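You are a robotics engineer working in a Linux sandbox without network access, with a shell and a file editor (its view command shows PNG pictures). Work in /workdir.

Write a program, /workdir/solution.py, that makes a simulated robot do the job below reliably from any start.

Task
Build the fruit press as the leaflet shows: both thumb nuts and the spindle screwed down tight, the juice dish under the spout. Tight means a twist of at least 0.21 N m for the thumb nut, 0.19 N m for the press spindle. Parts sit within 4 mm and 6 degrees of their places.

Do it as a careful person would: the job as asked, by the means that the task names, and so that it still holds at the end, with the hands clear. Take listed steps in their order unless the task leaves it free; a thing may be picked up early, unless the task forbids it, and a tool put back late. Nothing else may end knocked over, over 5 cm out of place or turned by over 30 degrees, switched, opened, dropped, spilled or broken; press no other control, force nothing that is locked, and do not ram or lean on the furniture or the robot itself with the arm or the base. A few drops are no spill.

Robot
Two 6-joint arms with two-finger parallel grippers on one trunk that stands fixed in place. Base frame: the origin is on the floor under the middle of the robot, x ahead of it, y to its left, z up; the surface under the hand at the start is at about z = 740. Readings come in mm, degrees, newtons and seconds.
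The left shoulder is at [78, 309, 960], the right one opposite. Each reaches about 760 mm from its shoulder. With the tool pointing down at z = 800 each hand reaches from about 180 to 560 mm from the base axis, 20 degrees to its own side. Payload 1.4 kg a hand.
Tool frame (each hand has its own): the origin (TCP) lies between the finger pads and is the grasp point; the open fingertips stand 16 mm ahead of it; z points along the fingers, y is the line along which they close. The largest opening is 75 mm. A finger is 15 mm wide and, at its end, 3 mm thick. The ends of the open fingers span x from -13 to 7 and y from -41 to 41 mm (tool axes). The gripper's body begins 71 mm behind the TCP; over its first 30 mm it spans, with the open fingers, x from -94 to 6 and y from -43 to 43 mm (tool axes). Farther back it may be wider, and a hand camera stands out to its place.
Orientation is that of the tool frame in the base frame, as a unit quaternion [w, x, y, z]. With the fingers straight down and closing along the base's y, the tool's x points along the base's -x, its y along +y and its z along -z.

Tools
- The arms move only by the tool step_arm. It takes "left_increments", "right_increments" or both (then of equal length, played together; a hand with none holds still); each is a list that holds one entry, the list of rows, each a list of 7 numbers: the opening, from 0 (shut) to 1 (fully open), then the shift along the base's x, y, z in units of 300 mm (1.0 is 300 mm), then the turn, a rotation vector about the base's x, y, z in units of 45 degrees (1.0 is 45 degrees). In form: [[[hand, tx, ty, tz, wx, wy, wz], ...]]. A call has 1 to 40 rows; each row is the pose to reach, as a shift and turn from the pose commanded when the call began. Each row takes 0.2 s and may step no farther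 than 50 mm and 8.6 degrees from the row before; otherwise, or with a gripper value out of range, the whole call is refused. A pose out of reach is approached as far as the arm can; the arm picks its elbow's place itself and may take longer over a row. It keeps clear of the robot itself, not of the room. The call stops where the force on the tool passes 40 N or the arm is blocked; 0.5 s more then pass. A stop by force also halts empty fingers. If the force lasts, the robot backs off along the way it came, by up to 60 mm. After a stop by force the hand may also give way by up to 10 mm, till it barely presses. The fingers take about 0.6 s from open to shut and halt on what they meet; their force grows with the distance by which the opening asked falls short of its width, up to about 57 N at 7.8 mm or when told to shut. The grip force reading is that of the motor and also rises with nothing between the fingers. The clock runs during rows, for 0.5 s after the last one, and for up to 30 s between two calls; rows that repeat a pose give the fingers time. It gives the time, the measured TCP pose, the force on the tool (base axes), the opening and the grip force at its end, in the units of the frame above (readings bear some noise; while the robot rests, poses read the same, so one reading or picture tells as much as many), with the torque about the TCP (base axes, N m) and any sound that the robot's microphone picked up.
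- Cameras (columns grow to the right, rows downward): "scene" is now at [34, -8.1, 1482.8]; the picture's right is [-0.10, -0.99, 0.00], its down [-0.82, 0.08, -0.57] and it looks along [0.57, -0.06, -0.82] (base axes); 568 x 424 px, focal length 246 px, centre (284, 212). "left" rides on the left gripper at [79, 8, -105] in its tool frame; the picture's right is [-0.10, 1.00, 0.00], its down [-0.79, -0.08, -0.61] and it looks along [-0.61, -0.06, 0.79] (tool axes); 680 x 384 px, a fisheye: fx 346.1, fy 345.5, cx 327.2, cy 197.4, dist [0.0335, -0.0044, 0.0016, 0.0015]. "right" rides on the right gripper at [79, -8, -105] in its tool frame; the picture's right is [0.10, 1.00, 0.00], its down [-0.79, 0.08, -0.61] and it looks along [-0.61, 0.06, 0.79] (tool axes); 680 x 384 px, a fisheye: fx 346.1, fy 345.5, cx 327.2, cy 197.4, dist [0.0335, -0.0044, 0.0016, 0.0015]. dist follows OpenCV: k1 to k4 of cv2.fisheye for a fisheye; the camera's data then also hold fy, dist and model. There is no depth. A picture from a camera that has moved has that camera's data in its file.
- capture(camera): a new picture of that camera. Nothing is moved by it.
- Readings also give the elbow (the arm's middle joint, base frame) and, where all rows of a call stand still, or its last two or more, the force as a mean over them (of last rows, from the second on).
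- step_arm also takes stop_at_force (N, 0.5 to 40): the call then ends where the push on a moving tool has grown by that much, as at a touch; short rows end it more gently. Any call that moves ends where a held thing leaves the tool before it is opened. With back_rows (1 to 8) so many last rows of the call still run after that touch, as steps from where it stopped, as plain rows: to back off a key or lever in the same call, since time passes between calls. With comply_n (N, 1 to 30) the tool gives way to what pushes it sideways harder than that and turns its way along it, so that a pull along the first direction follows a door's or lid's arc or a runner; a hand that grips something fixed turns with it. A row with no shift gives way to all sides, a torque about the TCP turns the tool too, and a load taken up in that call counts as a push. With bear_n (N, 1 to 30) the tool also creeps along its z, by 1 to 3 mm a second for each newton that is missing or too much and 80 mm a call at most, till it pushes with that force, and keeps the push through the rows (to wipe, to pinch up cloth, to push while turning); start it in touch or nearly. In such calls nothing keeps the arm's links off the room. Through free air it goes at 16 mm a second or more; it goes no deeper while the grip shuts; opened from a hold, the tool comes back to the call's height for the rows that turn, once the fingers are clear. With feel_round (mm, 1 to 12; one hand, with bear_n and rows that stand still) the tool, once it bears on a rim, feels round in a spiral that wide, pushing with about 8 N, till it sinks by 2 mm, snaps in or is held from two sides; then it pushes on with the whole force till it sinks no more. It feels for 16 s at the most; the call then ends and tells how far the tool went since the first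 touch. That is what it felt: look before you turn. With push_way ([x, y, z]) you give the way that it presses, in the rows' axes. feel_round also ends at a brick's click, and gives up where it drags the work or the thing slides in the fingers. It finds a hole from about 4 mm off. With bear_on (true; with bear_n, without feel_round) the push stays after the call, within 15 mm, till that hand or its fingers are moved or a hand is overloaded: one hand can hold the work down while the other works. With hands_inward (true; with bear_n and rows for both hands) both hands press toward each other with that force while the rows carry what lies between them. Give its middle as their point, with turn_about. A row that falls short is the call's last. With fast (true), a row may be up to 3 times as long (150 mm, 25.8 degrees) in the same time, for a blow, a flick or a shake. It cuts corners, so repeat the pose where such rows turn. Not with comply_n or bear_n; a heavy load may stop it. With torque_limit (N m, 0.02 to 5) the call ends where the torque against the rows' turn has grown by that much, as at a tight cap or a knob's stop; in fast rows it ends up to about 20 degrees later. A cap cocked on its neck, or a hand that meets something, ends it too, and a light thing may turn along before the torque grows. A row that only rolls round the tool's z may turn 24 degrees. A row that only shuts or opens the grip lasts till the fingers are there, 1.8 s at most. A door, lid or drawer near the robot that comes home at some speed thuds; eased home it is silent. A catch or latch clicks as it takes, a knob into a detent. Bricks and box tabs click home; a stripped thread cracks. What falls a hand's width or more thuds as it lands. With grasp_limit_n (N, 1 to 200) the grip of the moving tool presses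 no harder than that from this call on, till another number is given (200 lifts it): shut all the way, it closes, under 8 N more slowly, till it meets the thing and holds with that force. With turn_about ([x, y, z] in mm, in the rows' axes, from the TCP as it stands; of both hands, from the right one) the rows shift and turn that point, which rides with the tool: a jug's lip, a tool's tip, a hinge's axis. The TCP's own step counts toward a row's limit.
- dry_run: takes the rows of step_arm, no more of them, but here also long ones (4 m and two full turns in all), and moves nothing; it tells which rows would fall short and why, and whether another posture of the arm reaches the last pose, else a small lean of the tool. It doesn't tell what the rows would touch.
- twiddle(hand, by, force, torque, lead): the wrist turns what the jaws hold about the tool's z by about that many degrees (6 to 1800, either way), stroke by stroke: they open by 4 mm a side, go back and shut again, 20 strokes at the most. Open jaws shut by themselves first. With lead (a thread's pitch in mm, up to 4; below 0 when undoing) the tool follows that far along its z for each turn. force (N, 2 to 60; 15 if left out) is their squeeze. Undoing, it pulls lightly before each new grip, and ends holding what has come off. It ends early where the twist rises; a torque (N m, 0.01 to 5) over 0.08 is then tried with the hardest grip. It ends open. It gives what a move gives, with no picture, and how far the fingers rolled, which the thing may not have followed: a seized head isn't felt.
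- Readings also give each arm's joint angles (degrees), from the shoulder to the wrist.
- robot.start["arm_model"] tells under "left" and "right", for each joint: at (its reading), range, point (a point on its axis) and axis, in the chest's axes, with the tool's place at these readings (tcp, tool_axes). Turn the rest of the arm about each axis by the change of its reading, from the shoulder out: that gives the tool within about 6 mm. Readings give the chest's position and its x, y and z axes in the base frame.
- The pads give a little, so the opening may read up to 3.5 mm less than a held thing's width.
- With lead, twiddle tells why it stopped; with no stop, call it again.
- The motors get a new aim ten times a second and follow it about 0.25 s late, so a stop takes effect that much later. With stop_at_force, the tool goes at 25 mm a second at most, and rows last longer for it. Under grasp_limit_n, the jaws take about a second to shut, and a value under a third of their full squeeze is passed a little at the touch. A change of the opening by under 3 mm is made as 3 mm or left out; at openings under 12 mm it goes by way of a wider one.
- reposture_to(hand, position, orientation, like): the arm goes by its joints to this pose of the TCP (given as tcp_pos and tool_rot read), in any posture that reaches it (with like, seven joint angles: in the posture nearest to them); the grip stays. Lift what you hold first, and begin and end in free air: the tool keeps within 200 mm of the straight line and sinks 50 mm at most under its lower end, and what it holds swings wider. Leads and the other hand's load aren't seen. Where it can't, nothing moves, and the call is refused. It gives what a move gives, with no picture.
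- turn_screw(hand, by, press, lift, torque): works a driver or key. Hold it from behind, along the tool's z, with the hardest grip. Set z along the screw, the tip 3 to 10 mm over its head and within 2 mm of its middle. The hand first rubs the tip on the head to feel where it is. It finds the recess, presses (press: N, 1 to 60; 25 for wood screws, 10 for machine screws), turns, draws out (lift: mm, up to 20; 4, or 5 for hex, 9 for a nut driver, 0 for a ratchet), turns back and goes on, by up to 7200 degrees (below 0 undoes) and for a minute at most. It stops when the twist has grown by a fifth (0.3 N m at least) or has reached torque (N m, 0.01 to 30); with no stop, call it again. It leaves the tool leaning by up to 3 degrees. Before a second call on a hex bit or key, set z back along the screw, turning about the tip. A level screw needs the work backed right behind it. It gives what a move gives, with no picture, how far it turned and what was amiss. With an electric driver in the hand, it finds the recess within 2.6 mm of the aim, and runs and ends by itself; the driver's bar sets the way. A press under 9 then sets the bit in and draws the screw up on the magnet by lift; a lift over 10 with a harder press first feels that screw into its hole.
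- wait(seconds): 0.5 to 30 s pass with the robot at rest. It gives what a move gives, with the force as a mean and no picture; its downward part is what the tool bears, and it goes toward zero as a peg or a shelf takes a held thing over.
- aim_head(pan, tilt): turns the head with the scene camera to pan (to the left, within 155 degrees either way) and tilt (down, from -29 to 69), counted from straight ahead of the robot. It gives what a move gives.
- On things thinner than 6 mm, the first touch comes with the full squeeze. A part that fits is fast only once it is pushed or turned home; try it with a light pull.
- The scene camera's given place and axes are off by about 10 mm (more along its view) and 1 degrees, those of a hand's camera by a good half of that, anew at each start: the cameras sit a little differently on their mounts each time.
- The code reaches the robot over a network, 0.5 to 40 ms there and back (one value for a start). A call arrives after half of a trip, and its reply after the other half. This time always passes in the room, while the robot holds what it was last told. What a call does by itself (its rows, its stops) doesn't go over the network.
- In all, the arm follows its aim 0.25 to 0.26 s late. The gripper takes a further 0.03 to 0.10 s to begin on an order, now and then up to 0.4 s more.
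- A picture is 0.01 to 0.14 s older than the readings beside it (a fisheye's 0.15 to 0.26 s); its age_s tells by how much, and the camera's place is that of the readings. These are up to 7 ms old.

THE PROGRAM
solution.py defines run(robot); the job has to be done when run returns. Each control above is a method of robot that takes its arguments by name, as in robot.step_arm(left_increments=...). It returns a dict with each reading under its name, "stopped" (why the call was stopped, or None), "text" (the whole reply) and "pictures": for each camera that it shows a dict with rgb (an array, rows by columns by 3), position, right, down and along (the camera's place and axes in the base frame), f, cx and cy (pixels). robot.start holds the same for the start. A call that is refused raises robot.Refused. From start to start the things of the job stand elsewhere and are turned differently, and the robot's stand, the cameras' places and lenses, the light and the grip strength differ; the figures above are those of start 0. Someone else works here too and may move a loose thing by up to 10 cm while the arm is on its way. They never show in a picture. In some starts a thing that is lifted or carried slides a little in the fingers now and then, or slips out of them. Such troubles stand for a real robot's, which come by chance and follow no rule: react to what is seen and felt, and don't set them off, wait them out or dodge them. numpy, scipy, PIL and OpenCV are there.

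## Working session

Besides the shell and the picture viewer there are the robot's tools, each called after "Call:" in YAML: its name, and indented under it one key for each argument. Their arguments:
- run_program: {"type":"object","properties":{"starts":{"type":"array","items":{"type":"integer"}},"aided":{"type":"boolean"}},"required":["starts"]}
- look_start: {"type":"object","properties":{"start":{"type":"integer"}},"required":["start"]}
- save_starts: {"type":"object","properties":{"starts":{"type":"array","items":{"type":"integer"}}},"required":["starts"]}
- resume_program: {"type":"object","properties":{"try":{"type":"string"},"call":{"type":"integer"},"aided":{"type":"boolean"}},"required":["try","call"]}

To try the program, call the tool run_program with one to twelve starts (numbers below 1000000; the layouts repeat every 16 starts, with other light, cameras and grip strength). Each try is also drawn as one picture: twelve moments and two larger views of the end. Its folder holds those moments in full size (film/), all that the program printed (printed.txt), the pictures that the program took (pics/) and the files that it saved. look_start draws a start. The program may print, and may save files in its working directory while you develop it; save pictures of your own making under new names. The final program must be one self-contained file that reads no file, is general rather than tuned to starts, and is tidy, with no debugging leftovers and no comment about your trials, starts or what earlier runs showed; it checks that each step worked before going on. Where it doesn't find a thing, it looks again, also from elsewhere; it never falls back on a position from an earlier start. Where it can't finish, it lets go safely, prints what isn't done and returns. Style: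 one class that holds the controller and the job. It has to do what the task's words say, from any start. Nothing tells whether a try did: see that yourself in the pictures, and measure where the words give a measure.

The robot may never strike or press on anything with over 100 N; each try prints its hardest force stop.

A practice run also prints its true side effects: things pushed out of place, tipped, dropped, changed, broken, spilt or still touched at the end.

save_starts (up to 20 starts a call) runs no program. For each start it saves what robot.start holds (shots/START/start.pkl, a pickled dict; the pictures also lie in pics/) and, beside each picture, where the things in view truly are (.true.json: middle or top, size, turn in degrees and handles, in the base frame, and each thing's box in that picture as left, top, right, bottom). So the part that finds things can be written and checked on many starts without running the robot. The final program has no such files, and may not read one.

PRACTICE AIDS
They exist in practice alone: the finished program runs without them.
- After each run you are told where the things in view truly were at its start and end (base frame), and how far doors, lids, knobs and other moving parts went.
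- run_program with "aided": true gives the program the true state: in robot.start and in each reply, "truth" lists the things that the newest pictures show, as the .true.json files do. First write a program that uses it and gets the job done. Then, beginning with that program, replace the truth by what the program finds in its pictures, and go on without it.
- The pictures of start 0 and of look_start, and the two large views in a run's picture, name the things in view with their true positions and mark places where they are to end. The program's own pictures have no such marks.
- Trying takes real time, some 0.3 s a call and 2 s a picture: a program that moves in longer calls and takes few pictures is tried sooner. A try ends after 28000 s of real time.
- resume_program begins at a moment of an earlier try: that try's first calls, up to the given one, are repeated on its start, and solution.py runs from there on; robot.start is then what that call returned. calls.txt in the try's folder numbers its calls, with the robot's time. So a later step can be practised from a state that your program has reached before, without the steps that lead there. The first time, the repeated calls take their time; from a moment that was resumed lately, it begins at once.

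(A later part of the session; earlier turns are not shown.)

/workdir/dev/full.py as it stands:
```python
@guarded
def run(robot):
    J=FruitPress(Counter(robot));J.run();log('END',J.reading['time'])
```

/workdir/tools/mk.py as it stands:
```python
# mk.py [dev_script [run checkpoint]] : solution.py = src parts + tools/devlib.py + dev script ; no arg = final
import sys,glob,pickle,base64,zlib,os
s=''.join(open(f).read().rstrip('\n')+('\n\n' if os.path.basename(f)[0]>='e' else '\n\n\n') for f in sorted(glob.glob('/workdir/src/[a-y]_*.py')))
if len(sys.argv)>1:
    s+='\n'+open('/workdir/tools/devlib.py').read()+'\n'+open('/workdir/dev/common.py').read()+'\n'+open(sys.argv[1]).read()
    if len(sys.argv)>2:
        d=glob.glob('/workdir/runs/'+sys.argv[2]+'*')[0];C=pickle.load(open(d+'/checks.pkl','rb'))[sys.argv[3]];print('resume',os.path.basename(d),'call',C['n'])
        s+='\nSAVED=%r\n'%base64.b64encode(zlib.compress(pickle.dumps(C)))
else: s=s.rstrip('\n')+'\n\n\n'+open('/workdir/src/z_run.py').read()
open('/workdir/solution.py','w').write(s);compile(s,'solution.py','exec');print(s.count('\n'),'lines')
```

```bash
cd /workdir && cat src/d_parts.py src/e_robot.py
```

```text
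# ---------------------------------------------------------------------------
# The things. The press has its origin in the middle of the slotted block's top, with x
# pointing away from the spout. The spindle has it in the middle of its knob, every other
# part in the middle of its underside.
# ---------------------------------------------------------------------------
BLOCK_HEIGHT = 813.0
TABLE, BOARD = -73.0, -57.8
POST_Y, SHOULDER, BEAM_TOP, STUD_TOP, CAP_TOP = 105.0, 91.8, 107.8, 119.7, 89.0
SLOT_RADIUS, SLOT_DEPTH = 50.0, 13.5
TIGHT = 0.26  # N m
TRAY_FLOOR, POCKET_DEPTH = 5.0, 17.0
SPINDLE_LENGTH = 73.0


def finger_shape(opening):
    edges, face = [], unit((0.5, 0, -1))
    for side in (-1, 1):
        for a, b, inward, gap in (((-55, 2.8, -40), (-14.3, 0.1, 5), (0, 1, 0), 3),
                                  ((6.9, 3.0, 15.8), (6.9, 7.8, -11.2), (0, -1, 0), 2.3),
                                  ((6.9, 7.8, -11.2), (7, 21.6, -45), (0, -1, 0), 3),
                                  ((6.9, 0.1, 15.8), (6.9, 2.2, 15.8), (0, 0, -1), 0.7)):
            a, b = (np.add([a, b], (0, opening / 2, 0)) * (1, side, 1))
            edges.append(line(a, b, np.multiply(inward, (1, side, 1)), face, face, DARK, 1, gap))
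    return shape(edges)


def board_shape():
    board = rectangle(-144.55, 72.97, -123.6, 123.6)
    return join(prism(board, TABLE, BOARD, None),
                shape([line(a, b, inward, -inward, UP, WOOD, 0, 15) for a, b, inward in outline_of(board, BOARD)]))


def frame_shape():
    slot = [line((59.25, -16, 0), (59.25, 16, 0), (-1, 0, 0), UP, UP, BRIGHT, 1, 6.4)]
    for a, b, inward in outline_of(rectangle(45.31, 54.65, -11.49, 11.49), 0):
        slot += [line(a - 0.77 * UP, b - 0.77 * UP, inward, inward + UP, UP, DARK, 1, 5.5),
                 line(a - 0.77 * inward, b - 0.77 * inward, inward, -inward - UP, UP, DARK, 1, 5.5)]
    gutter = circle(-5.5 * UP, 67.9, DARK, 60)
    gutter.edges = gutter.edges[np.r_[0:28, 32:60]]
    parts = [placed(shape(slot), spin(2, 36 * k)) for k in range(10)]
    parts += [gutter, cylinder(71.44, -18.36, -5.5, GREEN, sides=48, gap=20),
              prism(polygon(62.3, 10), -5.5, -0.8, None), cylinder(50.3, BOARD, -18.36, GREEN, gap=7),
              box(-10.7, 10.7, -117, 117, BOARD, -45, GREEN, gap=6.3),
              box(-87.36, -65, -8.6, 8.6, -19.4, -9.56, GREEN, gap=9)]
    for y in (-POST_Y, POST_Y):
        parts += [cylinder(6.8, -45, SHOULDER, ANY, (0, y), sides=16, gap=8),
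                  cylinder(3.5, SHOULDER, STUD_TOP, ANY, (0, y), sides=12)]
    return join(*parts)


def stave_shape(sunk=0):
    return box(-4.3, 4.3, -11.15, 11.15, sunk, 84.6, ORANGE, gap=3.5, creases=True)


def tray_shape():
    edges, walls = [], []
    for a, b, inward in outline_of(rectangle(-153, 153, -139, 139), 11):
        c, d = a + 18 * unit(b - a), b - 18 * unit(b - a)
        edges += [line(c, d, inward, -inward, UP, GREY, 0, 14),
                  line(c + 3 * inward, d + 3 * inward, -inward, UP, UP, BRIGHT, 1, 14)]
        walls.append(solid([p + w * inward - h * UP for p in (a, b) for w in (0, 3.5) for h in (0, 11)]))
    return join(shape(edges, walls), box(-153, 153, -139, 139, 0, TRAY_FLOOR - 0.1, None))


def leaflet_shape():
    face = (-1, 0, 0)
    edges = [line((0, y, 4), (0, y, 160), (0, -y, 0), face, face, GREY, 1, 8) for y in (-210, 210)]
    edges.append(line((0, -210, 4), (0, 210, 4), UP, face, face, GREY, 1, 10))
    return placed(join(shape(edges), box(-1, 40, -212, 212, 3, 305, None)), spin(1, 30))


def hoop_shape():
    sector = [r * flat(turn)[:2] for r, turn in ((48.5, -10), (63.4, -10), (63.4, 10), (48.5, 10))]
    return join(circle(15 * UP, 60.7, GREY, 48), circle(15 * UP, 48.9, GREY, 48, inside=False),
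                *(placed(prism(sector, 0, 14, None), spin(2, turn)) for turn in range(0, 360, 20)))


def plate_shape():
    return join(circle(10 * UP, 43.2, ORANGE, 48), cylinder(43.5, 0, 9.5, None),
                cylinder(14.4, 10, 86, ANY, sides=16, gap=6), circle(89 * UP, 14.3, GREY, 24),
                cylinder(14.3, 86, 88.5, None, sides=16))


def beam_shape():
    parts = [box(-10.1, 10.1, -POST_Y, POST_Y, 0.5, 15.5, GREEN, gap=6)]
    for y, boss, hole in ((-POST_Y, 13.9, 4.25), (0, 17.9, 6.3), (POST_Y, 13.9, 4.25)):
        parts += [cylinder(boss, 0.5, 15.5, GREEN, (0, y), sides=16, gap=7), circle((0, y, 15.6), hole, DARK, 14)]
    return join(*parts)


def spindle_shape():
    lobes = np.array([26.7 * flat(turn + aside)[:2] for turn in range(0, 360, 60) for aside in (-5.5, 5.5)])
    return join(prism(lobes, -12, -6, DARK, taper=0.26), prism(lobes, -6, 8, DARK, gap=4),
                prism(0.85 * lobes, 8, 12, DARK, taper=1 / 0.85),
                cylinder(4.9, -SPINDLE_LENGTH, -12, ANY, sides=12, gap=3.5))


def pinches(width, points, tilts, heading=0, cost=0.0):
    """Grips as tool poses in a part's frame, each with the width that the fingers meet and a cost."""
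    return [(pinch(apply(spin(2, heading), point), heading, tilt), width, cost) for point in points for tilt in tilts]


def lie(t, level, span=1, guesses=1):
    """A way of lying on the floor, with the height of its most telling cut.

    span is the range of turns in which that cut differs; guesses says how many more turns are to be tried.
    """
    return SimpleNamespace(pose=t, level=level, span=span, guesses=guesses)


def kind(name, model, tint=None, lies=(), grips=(), turns=(LEVEL,), spare=20, squeeze=35, wobble=1.0, weight=0.0,
         least=0.55, thread=None):
    """A kind of thing.

    turns leave it looking the same; spare is how much wider than it the fingers open; wobble is how far
    it may sit askew between the pads; least is the share of its edges that has to be found.
    """
    seatings = ROUND if thread else [turn for turn in turns if turn[2, 2] > 0]
    return SimpleNamespace(name=name, shape=model, tint=tint, lies=lies, grips=grips, turns=turns, seatings=seatings,
                           spare=spare, squeeze=squeeze, wobble=wobble, weight=weight, least=least, thread=thread)


FARTHER = (0, 50, 110, 190, 280)
CALIBRATION = ((0, 45, 300), (-35, 35, 260), (35, 60, 240), (0, 65, 230), (25, 35, 260))
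SURVEY = ((-190, 110, 360, 10, 25), (-190, 330, 380, 0, 25), (10, 320, 400, 0, 45), (-90, 480, 380, 30, 35))
ROUND = [spin(2, turn) for turn in range(0, 360, 12)]
HALVES = [LEVEL, spin(2, 180)]
WARM, COOL = (1, 0, -1), (-1, 0, 1)
POCKETS = [shift(x, y, TRAY_FLOOR) for x in (53, 118) for y in range(-100, 101, 50)]
STANDING = stave_shape(POCKET_DEPTH)
FRAME = frame_shape()
PRESS = join(FRAME, board_shape())
SURROUNDINGS = join(box(0, 1200, -900, 900, -200, TABLE, None), box(-300, 165, -700, 700, -200, 85, None))
UNSEEN = join(box(-400, 400, -900, 900, -73, 32, None), box(135, 350, -270, 270, -73, 240, None))
LEAFLET = kind("leaflet", leaflet_shape())
TRAY = kind("tray", tray_shape(), COOL, [lie(LEVEL, 3, 180)], least=0.25)
RACK = kind("tray of staves", join(TRAY.shape, *(placed(box(-8, 8, -15, 15, 0, POCKET_DEPTH - 1, None), pocket)
                                                 for pocket in POCKETS)))
CADDY = kind("tray of parts", join(TRAY.shape, cylinder(12, 0, 27, None, (105, -85), sides=8)))
STAVE_GRIPS = [grip for height in (78, 81.5, 85) for width, heading in ((23, 0), (9, 90))
               for grip in pinches(width, [(0, 0, height)], range(-20, 91, 10), heading, 0.45 * (height - 78))]
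STAVE_GRIPS += pinches(23, [(-3, 0, 83)], range(0, 91, 10), cost=3)
STAVE_GRIPS += pinches(23, [(-6.8, 0, 74), (-6.3, 0, 42)], range(50, 121, 10), cost=6)
STAVE_GRIPS += pinches(23, [(6.8, 0, 74)], range(-80, -39, 10), cost=6) + pinches(9, [(-3, 0, 42)], (60, 90, 120), 90, 6)
STAVE = kind("stave", stave_shape(), WARM,
             [lie(LEVEL, 50, 180), lie(shift(z=4.3) @ spin(1, 90) @ shift(z=-42.3), 7, 180),
              lie(shift(z=11.2) @ spin(0, 90) @ shift(z=-42.3), 14, 180)],
             STAVE_GRIPS, HALVES + [shift(z=84.6) @ spin(0, 180) @ half for half in HALVES], spare=16, wobble=0.3, least=0.68)
HOOP = kind("hoop", hoop_shape(), COOL, [lie(LEVEL, 12)],
            pinches(13.5, [(0, 55.7, 15.5), (0, -55.7, 15.5)], range(0, 51, 10)), ROUND, weight=2.0)
PLATE = kind("pressing plate", plate_shape(), WARM, [lie(LEVEL, 8)],
             pinches(29, [(0, 0, 83)], range(10, 71, 10)), ROUND, weight=1.3)
BEAM = kind("cross beam", beam_shape(), (-1, 1, 0), [lie(LEVEL, 12, 180)],
            [grip for heading in range(70, 111, 10) for grip in pinches(36, [(0, 0, 13)], range(0, 51, 10), heading)],
            HALVES, squeeze=200, weight=6.4)
NUT = kind("thumb nut", join(cylinder(14.9, 5.7, 18, YELLOW, gap=4), circle(18 * UP, 4.05, DARK, 12),
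                             cylinder(8, 0, 5.7, None)), (0, 1, -1), [lie(LEVEL, 14)],
           pinches(30, [(0, 0, 14.5)], range(0, 56, 5)), ROUND, spare=16, weight=0.6,
           thread=SimpleNamespace(pitch=1.25, rest=7.5, height=14.5, width=30, opening=47, squeeze=48))
SPINDLE = kind("spindle", spindle_shape(), (-0.6, -0.3, 0.4),
               [lie(shift(z=26.5) @ spin(1, 83), 28, 180, 14)],
               [(turn @ pinch((-18, 0, 0), 0, 90) @ spin(2, roll), 24, 0) for turn in ROUND[:5] for roll in (-90, 90)],
               ROUND[::5], squeeze=200, weight=1.0, least=0.52,
               thread=SimpleNamespace(pitch=4.0, rest=14.7, height=5, width=54, opening=71, squeeze=20))
DISH = kind("juice dish", join(cylinder(27.9, 1, 32.5, BRIGHT, taper=0.9, gap=7),
                               circle(32.5 * UP, 24.5, BRIGHT, inside=False)), (-0.9, 0, 1.1), [lie(LEVEL, 25)],
            pinches(55, [(0, 0, 25)], range(0, 71, 5)), ROUND, squeeze=20, least=0.48)
PARTS = [STAVE] * 10 + [BEAM, NUT, NUT, HOOP, PLATE, SPINDLE, DISH]


def berth(sort, seat, rim, marks, path):
    """Where a part belongs in the press's frame.

    It meets what receives it when it is rim over its seat; marks are its points to watch then.
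    The path holds the ways from the seat by which the hand brings it; at the last it is let go.
    """
    return SimpleNamespace(kind=sort, seat=seat, rim=rim, marks=marks, path=np.array(path, float))


def slot_berth(turn):
    return berth(STAVE, spin(2, turn) @ shift(SLOT_RADIUS, 0, -SLOT_DEPTH), SLOT_DEPTH, np.outer((0, 15, 40), UP),
                 np.outer((22, 7), UP))


FIRST_STAVES = [slot_berth(turn) for turn in (72, 108, 252, 288)]
OTHER_STAVES = [slot_berth(turn) for turn in (0, 36, 144, 180, 216, 324)]
LATER_PARTS = [
    berth(HOOP, shift(z=59.5), 12, [63 * flat(turn) + 15 * UP for turn in range(0, 360, 45)], np.outer((22, 7), UP)),
    berth(PLATE, LEVEL, 74, [40 * UP] + [44 * flat(turn) + 10 * UP for turn in range(0, 360, 90)],
          np.outer((83, 40, 0), UP)),
    berth(BEAM, shift(z=SHOULDER), 28, [(0, y, z) for y in (-POST_Y, POST_Y) for z in (-4, 17)], np.outer((36, 0), UP)),
    *(berth(NUT, shift(0, y, BEAM_TOP), STUD_TOP - BEAM_TOP, np.outer((0, 10, -8, -25), UP), np.outer((20, 7.5), UP))
      for y in (-POST_Y, POST_Y)),
    berth(SPINDLE, shift(z=CAP_TOP + SPINDLE_LENGTH), BEAM_TOP - CAP_TOP, np.outer((-20, -60, -73, -82), UP),
          np.outer((27, 14.7), UP)),
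    berth(DISH, shift(-107, 0, BOARD), 0, [28 * flat(turn) + 32 * UP for turn in range(0, 360, 90)],
          [(-18, 0, 25), (-18, 0, 3), (0, 0, 2)])]
BERTHS = FIRST_STAVES + OTHER_STAVES + LATER_PARTS
class Trouble(Exception):
    """A step did not go as planned."""


def scatter(*sizes):
    return np.diag(np.square(sizes).astype(float))


def doubt_of(sort, t, *sizes):
    """The covariance of a part's pose t; it is always unsure how the spindle's lobes are turned and how it dips."""
    turns = np.hstack([np.zeros((2, 3)), [14 * t[:3, 2], 6 * np.cross(UP, t[:3, 2])]]) * (sort is SPINDLE)
    return scatter(*sizes) + turns.T @ turns


def new_thing(sort, where):
    """A thing lies at pose, or, once it is in a berth, at seat in the press's frame."""
    return SimpleNamespace(kind=sort, shape=sort.shape, pose=where, seat=None, berth=None, sure=True)


OFFSETS, MOUNT, DRIFT, GRIP = slice(0, 6), slice(6, 12), slice(12, 18), slice(42, 48)
DRIFT_SIZES = np.array([0.5, 0.5, 0.5, 0.15, 0.15, 0.15])


class FruitPress:
    """The controller of both arms, and the job.

    A Kalman filter holds where the press stands and, for each arm, the offsets of its joint
    readings, the error of its camera's mount and a small drift that fades as the arm moves.
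    All poses in the methods are true ones as far as that filter knows them.
    """

    def __init__(self, robot):
        self.robot = robot
        self.state = np.array([0, 0, BLOCK_HEIGHT, 0, 0, -0.8] + [0] * 42)
        doubts = [1.2, .8, .8, 2.5, 1.8, 2.5, 5, 4, 6, .6, .6, .6, *DRIFT_SIZES]
        self.spread = scatter(15, 15, 3, 2, .25, .3, *doubts, *doubts, *[1] * 6)
        self.left, self.right = self.arms = [
            SimpleNamespace(name=name, side=side, part=np.arange(18) + first, play=np.zeros(6), joints=None,
                            load=None, grip=None, width=0.0, burden=0.0, rests=5, asked=robot.start[name + "_opening"])
            for name, side, first in (("left", 1, 6), ("right", -1, 24))]
        self.things, self.unseen, self.surveys = [], [], 0
        self.note(robot.start)
        for arm in self.arms:
            arm.command = arm.joints.copy()
            arm.mount = inverse(forward(arm.side, arm.joints)) @ given_place(robot.start["pictures"][arm.name])

    # -- readings and calibration -------------------------------------------------------------
    def note(self, reply):
        self.reading = reply
        for arm in self.arms:
            w, x, y, z = reply[arm.name + "_tool_rot"]
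            arm.opening = reply[arm.name + "_opening"]
            self.note_pose(arm, pose(reply[arm.name + "_tcp_pos"], Rotation.from_quat([x, y, z, w]).as_matrix()),
                           np.delete(np.array(reply[arm.name + "_joint angles"], float), 2))
        return reply

    def note_pose(self, arm, read, listed):
        joints = joints_for(arm.side, read)
        if joints is None or np.abs(joints - listed).max() > 2:
            joints = listed
        if arm.joints is not None:
            arm.play = np.clip(arm.play - (joints - arm.joints), -JOINT_PLAY, JOINT_PLAY)
            keep, drift = np.exp(-np.abs(joints - arm.joints).max() / 25), arm.part[DRIFT]
            self.state[drift] *= keep
            self.spread[drift] *= keep
            self.spread[:, drift] *= keep
            self.spread[drift, drift] += (1 - keep ** 2) * DRIFT_SIZES ** 2
        arm.joints = joints

    def press(self, state=None):
        state = self.state if state is None else state
        return shift(*state[:3]) @ spin(2, state[3])

    def trunk(self, state=None):
        roll, pitch = (self.state if state is None else state)[4:6]
        return shift(z=960) @ spin(0, roll) @ spin(1, pitch) @ shift(z=-960)

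    def posture(self, arm, state=None):
        errors = (self.state if state is None else state)[arm.part]
        return arm.joints + arm.play + sag(arm.joints) + errors[OFFSETS]

    def hand(self, arm, state=None):
        errors = (self.state if state is None else state)[arm.part]
        return nudge(self.trunk(state) @ forward(arm.side, self.posture(arm, state)), errors[DRIFT])

    def camera(self, arm, state=None):
        errors = (self.state if state is None else state)[arm.part]
        return self.hand(arm, state) @ nudge(arm.mount, errors[MOUNT])

    def grip(self, arm, state=None):
        """The pose of the held thing in the tool's frame."""
        return nudge(arm.grip, (self.state if state is None else state)[GRIP])

    def held(self, arm, state=None):
        return self.hand(arm, state) @ self.grip(arm, state)

    def where(self, thing):
        for arm in self.arms:
            if arm.load is thing:
                return self.held(arm)
        return thing.pose if thing.seat is None else self.press() @ thing.seat

    def other(self, arm):
        return self.right if arm is self.left else self.left

    def solids(self, *skip):
        known = [t for t in self.things if not any(t is s for s in skip)]
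        return [s for thing in known for s in placed(shape((), thing.shape.solids), self.where(thing)).solids]

    def balls(self, arm):
        return moved_balls(np.vstack(arm_balls(arm.side, self.posture(arm), arm.opening)), self.trunk())

    def look(self, arm):
        """A picture from the hand's camera, taken at rest."""
        for _ in range(3):
            before = forward(arm.side, arm.joints)
            time.sleep(0.3)
            picture = self.robot.capture(camera=arm.name)["pictures"][arm.name]
            self.note_pose(arm, given_place(picture) @ inverse(arm.mount), arm.joints)
            if np.abs(offset(before, forward(arm.side, arm.joints))).max() < 0.35:
                break
        return self.view_of(arm, picture)

    def view_of(self, arm, picture):
        view = make_view(picture, self.camera(arm))
        balls = np.vstack([self.balls(a) for a in self.arms])
        view.arm = arm
        view.cover = balls[np.linalg.norm(balls[:, :3] - view.place[:3, 3], axis=1) > balls[:, 3] + 25]
        return view

    def learn(self, view, thing, where, noise, others=(), least=0.55, count=15):
        """Fit a thing whose pose where(state) the filter predicts, and correct the filter by it."""
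        def seen(state):
            return view.place @ inverse(self.camera(view.arm, state)) @ where(state)

        start = seen(self.state)
        rates = np.column_stack([offset(start, seen(self.state + 0.01 * e)) * 100 for e in np.eye(48)])
        spread = rates @ self.spread @ rates.T + noise
        result = self.last_fit = locate([view], thing, start, spread, others)
        if result.share < least or result.count < count:
            return False
        gain = self.spread @ rates.T @ np.linalg.inv(spread)
        miss, before = offset(start, result.pose), self.state.copy()
        for _ in range(2):
            self.state = before + gain @ miss
            miss = offset(seen(self.state), result.pose) + rates @ (self.state - before)
        self.spread += gain @ (result.spread - spread) @ gain.T
        view.place = self.camera(view.arm)
        return True

    def learn_fingers(self, view):
        view.cover, cover = view.cover[:0], view.cover
        found = self.learn(view, finger_shape(view.arm.opening), lambda state: self.hand(view.arm, state),
                           scatter(.5, .3, .6, .4, .4, .4), least=0.7)
        view.place, view.cover = self.camera(view.arm), cover
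        return found

    def learn_press(self, view):
        beams = [thing for thing in self.things if thing.kind is BEAM and thing.seat is not None]
        model = join(PRESS, *(placed(beam.shape, beam.seat) for beam in beams))
        return self.learn(view, model, self.press, scatter(.2, .2, .2, .1, .1, .1), self.solids(*beams))

    # -- moving ---------------------------------------------------------------------------------
    def posture_for(self, arm, t):
        return joints_for(arm.side, inverse(self.trunk()) @ nudge(t, -self.state[arm.part[DRIFT]]))

    def give(self, arm, q):
        """How far the weight that the hand bears pushes the joints off their command."""
        if not arm.burden:
            return 0
        return droop(arm.side, q, apply(self.grip(arm), (0, 0, 10)), -arm.burden * self.trunk()[2, :3])

    def send(self, arm, postures, openings=None, **options):
        """Play postures as rows, taking up the joints' play; tells why it stopped, if it did."""
        openings = np.broadcast_to(arm.asked if openings is None else openings, len(postures))
        play, last, motors = arm.play, self.posture(arm), []
        for q in postures:
            if q is None:
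                raise Trouble("a pose is out of reach")
            play = np.where(np.abs(q - last) > 0.03, -np.sign(q - last) * JOINT_PLAY, play)
            motors.append(q - play - sag(q) - self.state[arm.part[OFFSETS]] - self.give(arm, q))
            last = np.where(np.abs(q - last) > 0.03, q, last)
        for first in range(0, len(motors), 40):
            origin, batch = forward(arm.side, arm.command), slice(first, first + 40)
            rows = [[float(np.clip(opening / WIDEST, 0, 1)),
                     *(offset(origin, forward(arm.side, q)) / (300, 300, 300, 45, 45, 45)).tolist()]
                    for q, opening in zip(motors[batch], openings[batch])]
            reply = self.note(self.robot.step_arm(**{arm.name + "_increments": [rows]}, **options))
            arm.command, arm.asked = motors[batch][-1], openings[batch][-1]
            if reply["stopped"] or "out of reach" in reply["text"]:
                self.anchor(arm, afresh=True)
                return reply["stopped"] or "out of reach"
        return None

    def anchor(self, arm, afresh=False):
        """Rows count from the motors' aim, which is not read out: average it from where the arm rests."""
        arm.rests = 1 if afresh else min(arm.rests + 1, 10)
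        arm.command = arm.command + (arm.joints - self.give(arm, arm.joints) - arm.command) / arm.rests

    def line_to(self, arm, start, goal, pace):
        """Postures along a straight line, pace mm (and a third as many degrees) apart."""
        step = offset(start, goal)
        count = np.ceil(max(np.linalg.norm(step[:3]) / pace, np.linalg.norm(step[3:]) / min(pace / 3, 7), 1))
        return [self.posture_for(arm, nudge(start, step * k / count)) for k in np.arange(count) + 1]

    def glide(self, arm, legs, opening=None, **options):
        """Go along straight legs, each given by its end and its pace."""
        starts = [self.hand(arm)] + [end for end, _ in legs]
        return self.send(arm, [q for start, leg in zip(starts, legs) for q in self.line_to(arm, start, *leg)],
                         opening, **options)

    def jaws(self, arm, opening, **options):
        row = [float(np.clip(opening / WIDEST, 0, 1)), 0, 0, 0, 0, 0, 0]
        if self.note(self.robot.step_arm(**{arm.name + "_increments": [[row] * 2]}, **options))["stopped"]:
            self.anchor(arm, afresh=True)
        arm.asked = opening

    def obstacles(self, *skip):
        return (placed(SURROUNDINGS, shift(z=self.state[2])).solids + placed(PRESS, self.press()).solids
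                + self.solids(*skip, self.left.load, self.right.load) + self.unseen)

    def roomer(self, arm, solids, alone=False):
        """A function that tells how much room a posture leaves around the arm and its load."""
        planes, others, trunk = stacked(solids), self.balls(self.other(arm)), self.trunk()
        if alone:
            others = np.vstack(arm_balls(-arm.side, joints_for(-arm.side, resting(-arm.side)), WIDEST))
        load = np.zeros((0, 4))
        if arm.load is not None:
            points = arm.load.shape.edges[::1 + len(arm.load.shape.edges) // 60, :3]
            load = np.insert(apply(self.grip(arm), np.vstack([points, points * (1, 1, 0)])), 3, 0, axis=1)

        def room(q, opening):
            if slack(q) < 0:
                return -np.inf
            hand, lower, upper = (moved_balls(b, trunk) for b in arm_balls(arm.side, q, opening))
            hand = np.vstack([hand, moved_balls(load, trunk @ forward(arm.side, q))])
            balls = np.vstack([hand, lower])
            return min((gaps(planes, balls) - 0.15 * balls[:, 3]).min(), apart(balls, others) - 30,
                       apart(hand, upper) - 15)
        return room

    def spaced(self, arm, corners, pace):
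        """Postures through the corners, with the tool at most pace mm a row and eased at both ends."""
        fine = np.vstack([np.linspace(a, b, 12)[:-1] for a, b in zip(corners, corners[1:])] + [corners[-1]])
        tools = [forward(arm.side, q) for q in fine]
        steps = np.array([offset(a, b) for a, b in zip(tools, tools[1:])])
        rows = np.maximum.reduce([np.linalg.norm(steps[:, :3], axis=1) / pace,
                                  np.linalg.norm(steps[:, 3:], axis=1) / min(pace / 4, 7),
                                  np.abs(np.diff(fine, axis=0)).max(axis=1) / 10]) + 1e-6
        marks = np.concatenate([[0], np.cumsum(rows)])
        shares = np.ones(int(marks[-1]) + 4)
        shares[[0, -2, -1]] = 0.5, 0.4, 0.1
        at = np.cumsum(shares) / shares.sum() * marks[-1]
        return np.column_stack([np.interp(at, marks, column) for column in fine.T])

    def route(self, arm, goal, room, opening):
        """The corners of a way to a posture that keeps high and clear of everything, or None."""
        start, rest = self.posture(arm), joints_for(arm.side, resting(arm.side))
        ends = np.array([room(start, opening), room(goal, opening)])
        tools = np.array([forward(arm.side, q)[:3, 3] for q in (start, goal)])
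        hang = 0 if arm.load is None else max(self.hand(arm)[2, 3] - self.held(arm)[2, 3] - 15, 0)

        def free(q, high):
            here = forward(arm.side, q)[:3, 3]
            away = np.linalg.norm(tools - here, axis=1)
            return (here[2] > min(high, *(tools[:, 2] + 0.4 * away - 15))
                    and room(q, opening) > min(14, *(ends + 0.15 * away - 1.5)))

        random = np.random.default_rng(0)
        for attempt in range(500):
            lifts = random.normal(size=(2, 6)) * (0.3, 0.5, 0.5, 0.5, 0.4, 0.3) - (0, 1, 0, 0, 0, 0)
            shares = np.sort(random.random(2)) if attempt % 2 else np.array([0.05, 0.95])
            middles = start + shares[:, None] * (goal - start)
            if attempt > 40 and attempt % 4 > 1:
                middles += (rest - middles) * random.random((2, 1)) + lifts * 10 * random.random()
            else:
                middles += lifts * min(attempt / 4, 35)
            path = self.spaced(arm, [start, *middles, goal], 12)
            high = self.state[2] + (50 + hang if attempt < 250 else -60)
            if all(free(q, high) for q in path[random.permutation(len(path))]):
                return [start, *middles, goal]
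        return None

    def travel(self, arm, goals, opening=None):
        """Go round the obstacles to the first of some poses to which there is a way; tells whether there was one."""
        widest, room = max(arm.opening, arm.asked if opening is None else opening), self.roomer(arm, self.obstacles())
        for goal in (self.posture_for(arm, t) for t in goals):
            corners = slack(goal) > 0 and self.route(arm, goal, room, widest)
            if corners:
                if self.send(arm, [*self.spaced(arm, corners, 40 if arm.load is None else 30), goal], opening):
                    raise Trouble("the %s arm was stopped on its way" % arm.name)
                self.anchor(arm)
                return True
            log("no way", arm.name)
        return False

    def go(self, arm, goal, opening=None, lifts=(0,)):
        """Travel to a pose, raised by the first of the lifts that can be reached."""
        if not self.travel(arm, [shift(z=lift) @ goal for lift in lifts], opening):
            raise Trouble("there is no free way for the %s arm" % arm.name)

    def park(self, arm):
        if np.abs(offset(self.hand(arm), resting(arm.side))).max() > 15:
            self.go(arm, resting(arm.side))

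    # -- looking --------------------------------------------------------------------------------
    def lookout(self, arm, point, distance, heading, slant):
        """The tool pose from which the camera sees point, slant degrees off straight down."""
        t = tool((0, 0, 0), heading, slant - 24)
        way = np.sin(np.radians(slant)) * flat(heading) - np.cos(np.radians(slant)) * UP
        t[:3, 3] = point - distance * way - apply(t, arm.mount[:3, 3])
        return t

    def facing(self, arm, point):
        return bearing(np.asarray(point)[:2] - (60, 300 * arm.side))

    def go_look(self, arm, points, distance, swing=0.0, slant=40.0, skip=(), shun=None):
        """Take a picture of the points from as near to the wished side as room and sight allow.

        With shun, a heading, the camera rather looks across that heading than along it.
        """
        points = np.atleast_2d(points)
        middle = points.mean(axis=0)
        solids = placed(PRESS, self.press()).solids + self.solids(*skip, self.left.load, self.right.load)
        room = self.roomer(arm, self.obstacles())
        cover, ahead = self.balls(self.other(arm)), self.facing(arm, middle) + swing
        choices = [(abs(turn) + 1.5 * abs(tip) + 0.4 * more
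                    + (0 if shun is None else 150 * (flat(ahead + turn) @ flat(shun)) ** 2), turn, tip, more)
                   for turn, tip, more in itertools.product(range(-105, 106, 15), range(-30, 41, 10), FARTHER)]
        places = {}
        for cost, turn, tip, more in sorted(choices):
            if cost > min([best for best, _ in places.values()], default=np.inf) + 45:
                break
            t = self.lookout(arm, middle, distance + more, ahead + turn, slant + tip)
            q = self.posture_for(arm, t)
            if cost < places.get(turn, [np.inf])[0] and slack(q) > 7 and room(q, WIDEST) > 15:
                cost += 300 * hidden(solids, cover, apply(t, arm.mount[:3, 3]), points).mean()
                if cost < places.get(turn, [np.inf])[0]:
                    places[turn] = cost, t
        ranked = [t for _, t in sorted(places.values(), key=lambda place: place[0])]
        self.travel(arm, ranked[:4], WIDEST if arm.load is None else None)
        return self.look(arm)
```

```bash
cd /workdir && python tools/mk.py dev/full.py && cat src/f_find.py
```

```text
1978 lines
    # -- finding the press ------------------------------------------------------------------------
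    def spot_press(self, pan):
        """The fit of the press at the greenest place that the head sees."""
        self.note(self.robot.aim_head(pan=pan, tilt=55))
        time.sleep(0.3)
        picture = self.robot.capture(camera="scene")["pictures"]["scene"]
        view = make_view(picture, given_place(picture))
        green = (view.soft[..., 1] - view.soft[..., 0]) / (view.soft.mean(axis=2) + 20)
        row, column = np.unravel_index(cv2.GaussianBlur(np.minimum(green, 0.3), (0, 0), 7).argmax(), green.shape)
        middle = on_level(view, (column, row), BLOCK_HEIGHT - 10) + 8 * UP
        return max((locate([view], PRESS, shift(*middle) @ spin(2, yaw), scatter(9, 9, 9, 1, 1, 6), tries=1)
                    for yaw in range(0, 360, 15)), key=lambda f: f.count)

    def calibrate(self, arm, settled):
        """Learn the arm's errors from views of the press; tells in how many it was found."""
        found = 0
        for swing, slant, distance in CALIBRATION:
            view = self.go_look(arm, self.press()[:3, 3] + 3 * UP, distance, swing * arm.side, slant)
            self.learn_fingers(view)
            if not settled and not found:
                ways = [locate([view], PRESS, self.press() @ half, scatter(16, 16, 12, 2, 2, 3)) for half in HALVES]
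                self.state[3] += 180 * (ways[1].count > ways[0].count)
                log("halves", [(f.share, f.count) for f in ways])
            found += self.learn_press(view)
            log("cal", arm.name, self.last_fit.share, self.last_fit.count)
        self.park(arm)
        return found

    def find_press(self):
        """Find the press with the head, then measure it and the arms with the hands' cameras."""
        for pan in (0, 20, -20):
            spot = self.spot_press(pan)
            log("spot", spot.share, spot.count, spot.pose[:3, 3], bearing(spot.pose[:, 0]))
            if spot.share < 0.35:
                continue
            self.state[[0, 1, 3]] = *spot.pose[:2, 3], bearing(spot.pose[:, 0])
            self.spread[[0, 1, 3], [0, 1, 3]] += 15 ** 2, 15 ** 2, 2 ** 2
            self.unseen = placed(UNSEEN, shift(*self.state[:3])).solids
            if self.calibrate(self.right, False) > 2 and self.calibrate(self.left, True) > 2:
                log("state", self.state[:6], self.state[6:42].reshape(-1, 6))
                return
        raise Trouble("the press is not to be seen")

    # -- finding the parts ------------------------------------------------------------------------
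    def table(self):
        return self.state[2] + TABLE

    def all(self, *sorts):
        return [thing for thing in self.things if any(thing.kind is sort for sort in sorts)]

    def loose(self, sort):
        return [thing for thing in self.all(sort) if thing.seat is None]

    def forget(self, thing):
        self.things = [other for other in self.things if other is not thing]

    def trays(self):
        return self.all(TRAY, RACK, CADDY)

    def floor_at(self, point):
        """The height of the table, the tray or the press's board there."""
        floors = [(self.press() @ shift(-35.8), (108.8, 123.6), BOARD - TABLE)]
        floors += [(tray.pose, (151, 137), TRAY_FLOOR) for tray in self.trays()]
        return self.table() + next((height for t, size, height in floors
                                    if (np.abs(apply(inverse(t), point)[:2]) < size).all()), 0)

    def confirm(self, views, model, start, spread, others):
        """Fit a shape in the three views that show it best."""
        def worth(view):
            return len(visible_edges(view, model, start, others)) / np.linalg.norm(view.place[:3, 3] - start[:3, 3])
        return locate(sorted(views, key=worth)[:-4:-1], model, start, spread, others)

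    def leads(self, sort, views):
        """The places where something with the tint and the size of a kind lies, each with its lie, likeliest first."""
        known = placed(FRAME, self.press()).solids + self.solids(*self.trays())
        masks, leads = [clear_pixels(view, known, self.table() + 4) for view in views], []
        for way in sort.lies:
            value, seen = top_view(views, masks, self.table() + 3 + way.level, sort.tint)
            if sort is TRAY:
                value = np.clip(value, *np.percentile(value[seen > 0], (25, 85)))
            leads += [(merit, place, way) for merit, place in spots(value, seen, sort.shape, way, 7 if sort is STAVE else 4)]
        return [lead[1:] for lead in sorted(leads, key=lambda lead: -lead[0])]

    def guesses(self, sort, views):
        """Fits of a kind of thing at the places where one may lie, each with its lie, the best first."""
        others, fits = placed(PRESS, self.press()).solids + self.solids(), []
        for place, way in self.leads(sort, views):
            if sort is TRAY and any(np.linalg.norm(place[:2, 3] - t.pose[:2, 3]) < 250 for t in self.trays()):
                continue
            place = shift(z=self.table() if sort is TRAY else self.floor_at(place[:3, 3])) @ place
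            starts = [place @ spin(2, 360 * k / way.guesses) @ way.pose for k in range(way.guesses)]
            sizes = (6, 6, 1, .2, .2, 1.5) if sort is TRAY else (4, 4, 2, 1.5, 1.5, 3.5 + way.guesses / 4)
            fits.append((max((self.confirm(views, sort.shape, start, doubt_of(sort, start, *sizes), others)
                              for start in starts), key=evidence), way))
            if fits[-1][0].share > sort.least + 0.08 and fits[-1][0].count > 80:
                break
        log("hunt", sort.name, " ".join("%.2f/%d" % (f.share, f.count) for f, _ in sorted(fits, key=lambda f: -evidence(f[0]))[:4]))
        return sorted(fits, key=lambda pair: -evidence(pair[0]))

    def look_round(self, point, distance):
        """Pictures of a point on the table from three sides."""
        arm = self.left if point[1] > self.state[1] else self.right
        self.park(self.other(arm))
        views = [self.go_look(arm, point, distance, swing, slant) for swing, slant in ((0, 20), (45, 35), (-45, 35))]
        for view in views: keep(self, view, "seek")
        return views

    def closer(self, sort, guess):
        """The fit of a thing in pictures from near by, or None if they don't bear the guess out."""
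        views = self.look_round(apply(guess.pose, sort.shape.edges[:, :3]).mean(axis=0), 220)
        others, spread = placed(PRESS, self.press()).solids + self.solids(), doubt_of(sort, guess.pose, 3, 3, 2, 2, 2, 3)
        found = self.confirm(views, sort.shape, guess.pose, spread, others)
        fits = [locate([view], sort.shape, found.pose, spread / 3, others) for view in views]
        count = sum(f.count for f in fits)
        log("closer", found.share, [(round(f.share, 2), f.count) for f in fits])
        return found if count > 50 and count > sort.least * sum(f.count / max(f.share, 0.01) for f in fits) else None

    def hunt(self, sort, views):
        """Look through the views for a thing of a kind that is not known yet, and note it if it is there."""
        for found, way in self.guesses(sort, views)[:4]:
            if found.count < 80 or found.share < sort.least + 0.08:
                found = self.closer(sort, found) if sort is not TRAY and found.share > 0.33 else None
            if found:
                floor = self.table() if sort is TRAY else self.floor_at((found.pose @ inverse(way.pose))[:3, 3])
                found.pose[2, 3] = floor + way.pose[2, 3]
                self.things.append(new_thing(sort, found.pose))
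                log("   at", found.pose[:3, 3], "lean", lean(found.pose))
                return True
        return False

    def survey(self, arm):
        """Pictures of the arm's side of the table."""
        self.park(self.other(arm))
        middle = np.append(self.state[:2], self.table())
        middle[:2] += 25 * flat(120 * self.surveys)[:2] * (self.surveys > 0)
        views = [self.go_look(arm, middle + (ahead, aside * arm.side, 0), distance, swing * arm.side, slant)
                 for ahead, aside, distance, swing, slant in SURVEY]
        for view in views: keep(self, view, "survey")
        return views

    def staves_in(self, tray, views):
        """The pose of a tray as its staves tell it, and the poses of the staves that stand in its pockets."""
        others = placed(PRESS, self.press()).solids + self.solids(*self.trays())
        model = join(TRAY.shape, *(placed(STANDING, pocket) for pocket in POCKETS))
        rack = self.confirm(views, model, tray.pose, scatter(3, 3, 1, .2, .2, .7), others).pose
        rack[2, 3], staves = tray.pose[2, 3], []
        for pocket in POCKETS:
            beside = [s for other in POCKETS if other is not pocket for s in placed(STANDING, rack @ other).solids]
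            upright, leaning = (self.confirm(views, STANDING, rack @ pocket, scatter(1, 1, .5, tilt, tilt, .5),
                                             others + beside) for tilt in (0.7, 3.5))
            if leaning.share > max(upright.share + 0.12, 0.55) and leaning.count > 40:
                staves.append(leaning.pose)
            elif upright.share > 0.45 and upright.count > 20:
                staves.append(rack @ pocket)
            LOGF[-1] += " %.2f,%.2f" % (upright.share, leaning.share)
        return rack, staves

    def take_stock(self):
        """Find the leaflet, the trays and all the parts that are not in the press yet."""
        self.unseen = placed(UNSEEN, shift(*self.state[:3])).solids
        views = self.survey(self.right) + self.survey(self.left)
        for thing in [t for t in self.things if not t.sure]:
            views += self.look_round(np.append(thing.pose[:2, 3], self.table()), 300)
        self.surveys += 1
        self.stock_from(views)

    def stock_from(self, views):
        self.things = [thing for thing in self.things if thing.seat is not None]
        guess = shift(self.state[0] + 140, self.state[1], self.table())
        found = self.confirm(views, LEAFLET.shape, guess, scatter(15, 25, 1, .3, .7, 3), placed(PRESS, self.press()).solids)
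        log("leaflet", found.share, offset(guess, found.pose))
        self.things.append(new_thing(LEAFLET, found.pose if found.share > 0.6 else guess))
        if not (self.hunt(TRAY, views) and self.hunt(TRAY, views)):
            raise Trouble("a tray is not to be seen")
        trays = sorted(self.trays(), key=lambda tray: -tray.pose[1, 3])
        for tray in trays:
            tray.pose, tray.kind, tray.shape = tray.pose @ HALVES[int(tray.pose[0, 0] < 0)], CADDY, CADDY.shape
        log("pockets")
        rack, (place, staves) = max(((tray, self.staves_in(tray, views)) for tray in trays), key=lambda t: len(t[1][1]))
        rack.pose, rack.kind, rack.shape = place if staves else rack.pose, RACK, RACK.shape
        self.things += [new_thing(STAVE, stave) for stave in staves]
        for sort in PARTS[::-1]:
            if len(self.all(sort)) < sum(part is sort for part in PARTS):
                self.hunt(sort, views)
        self.unseen = []
```

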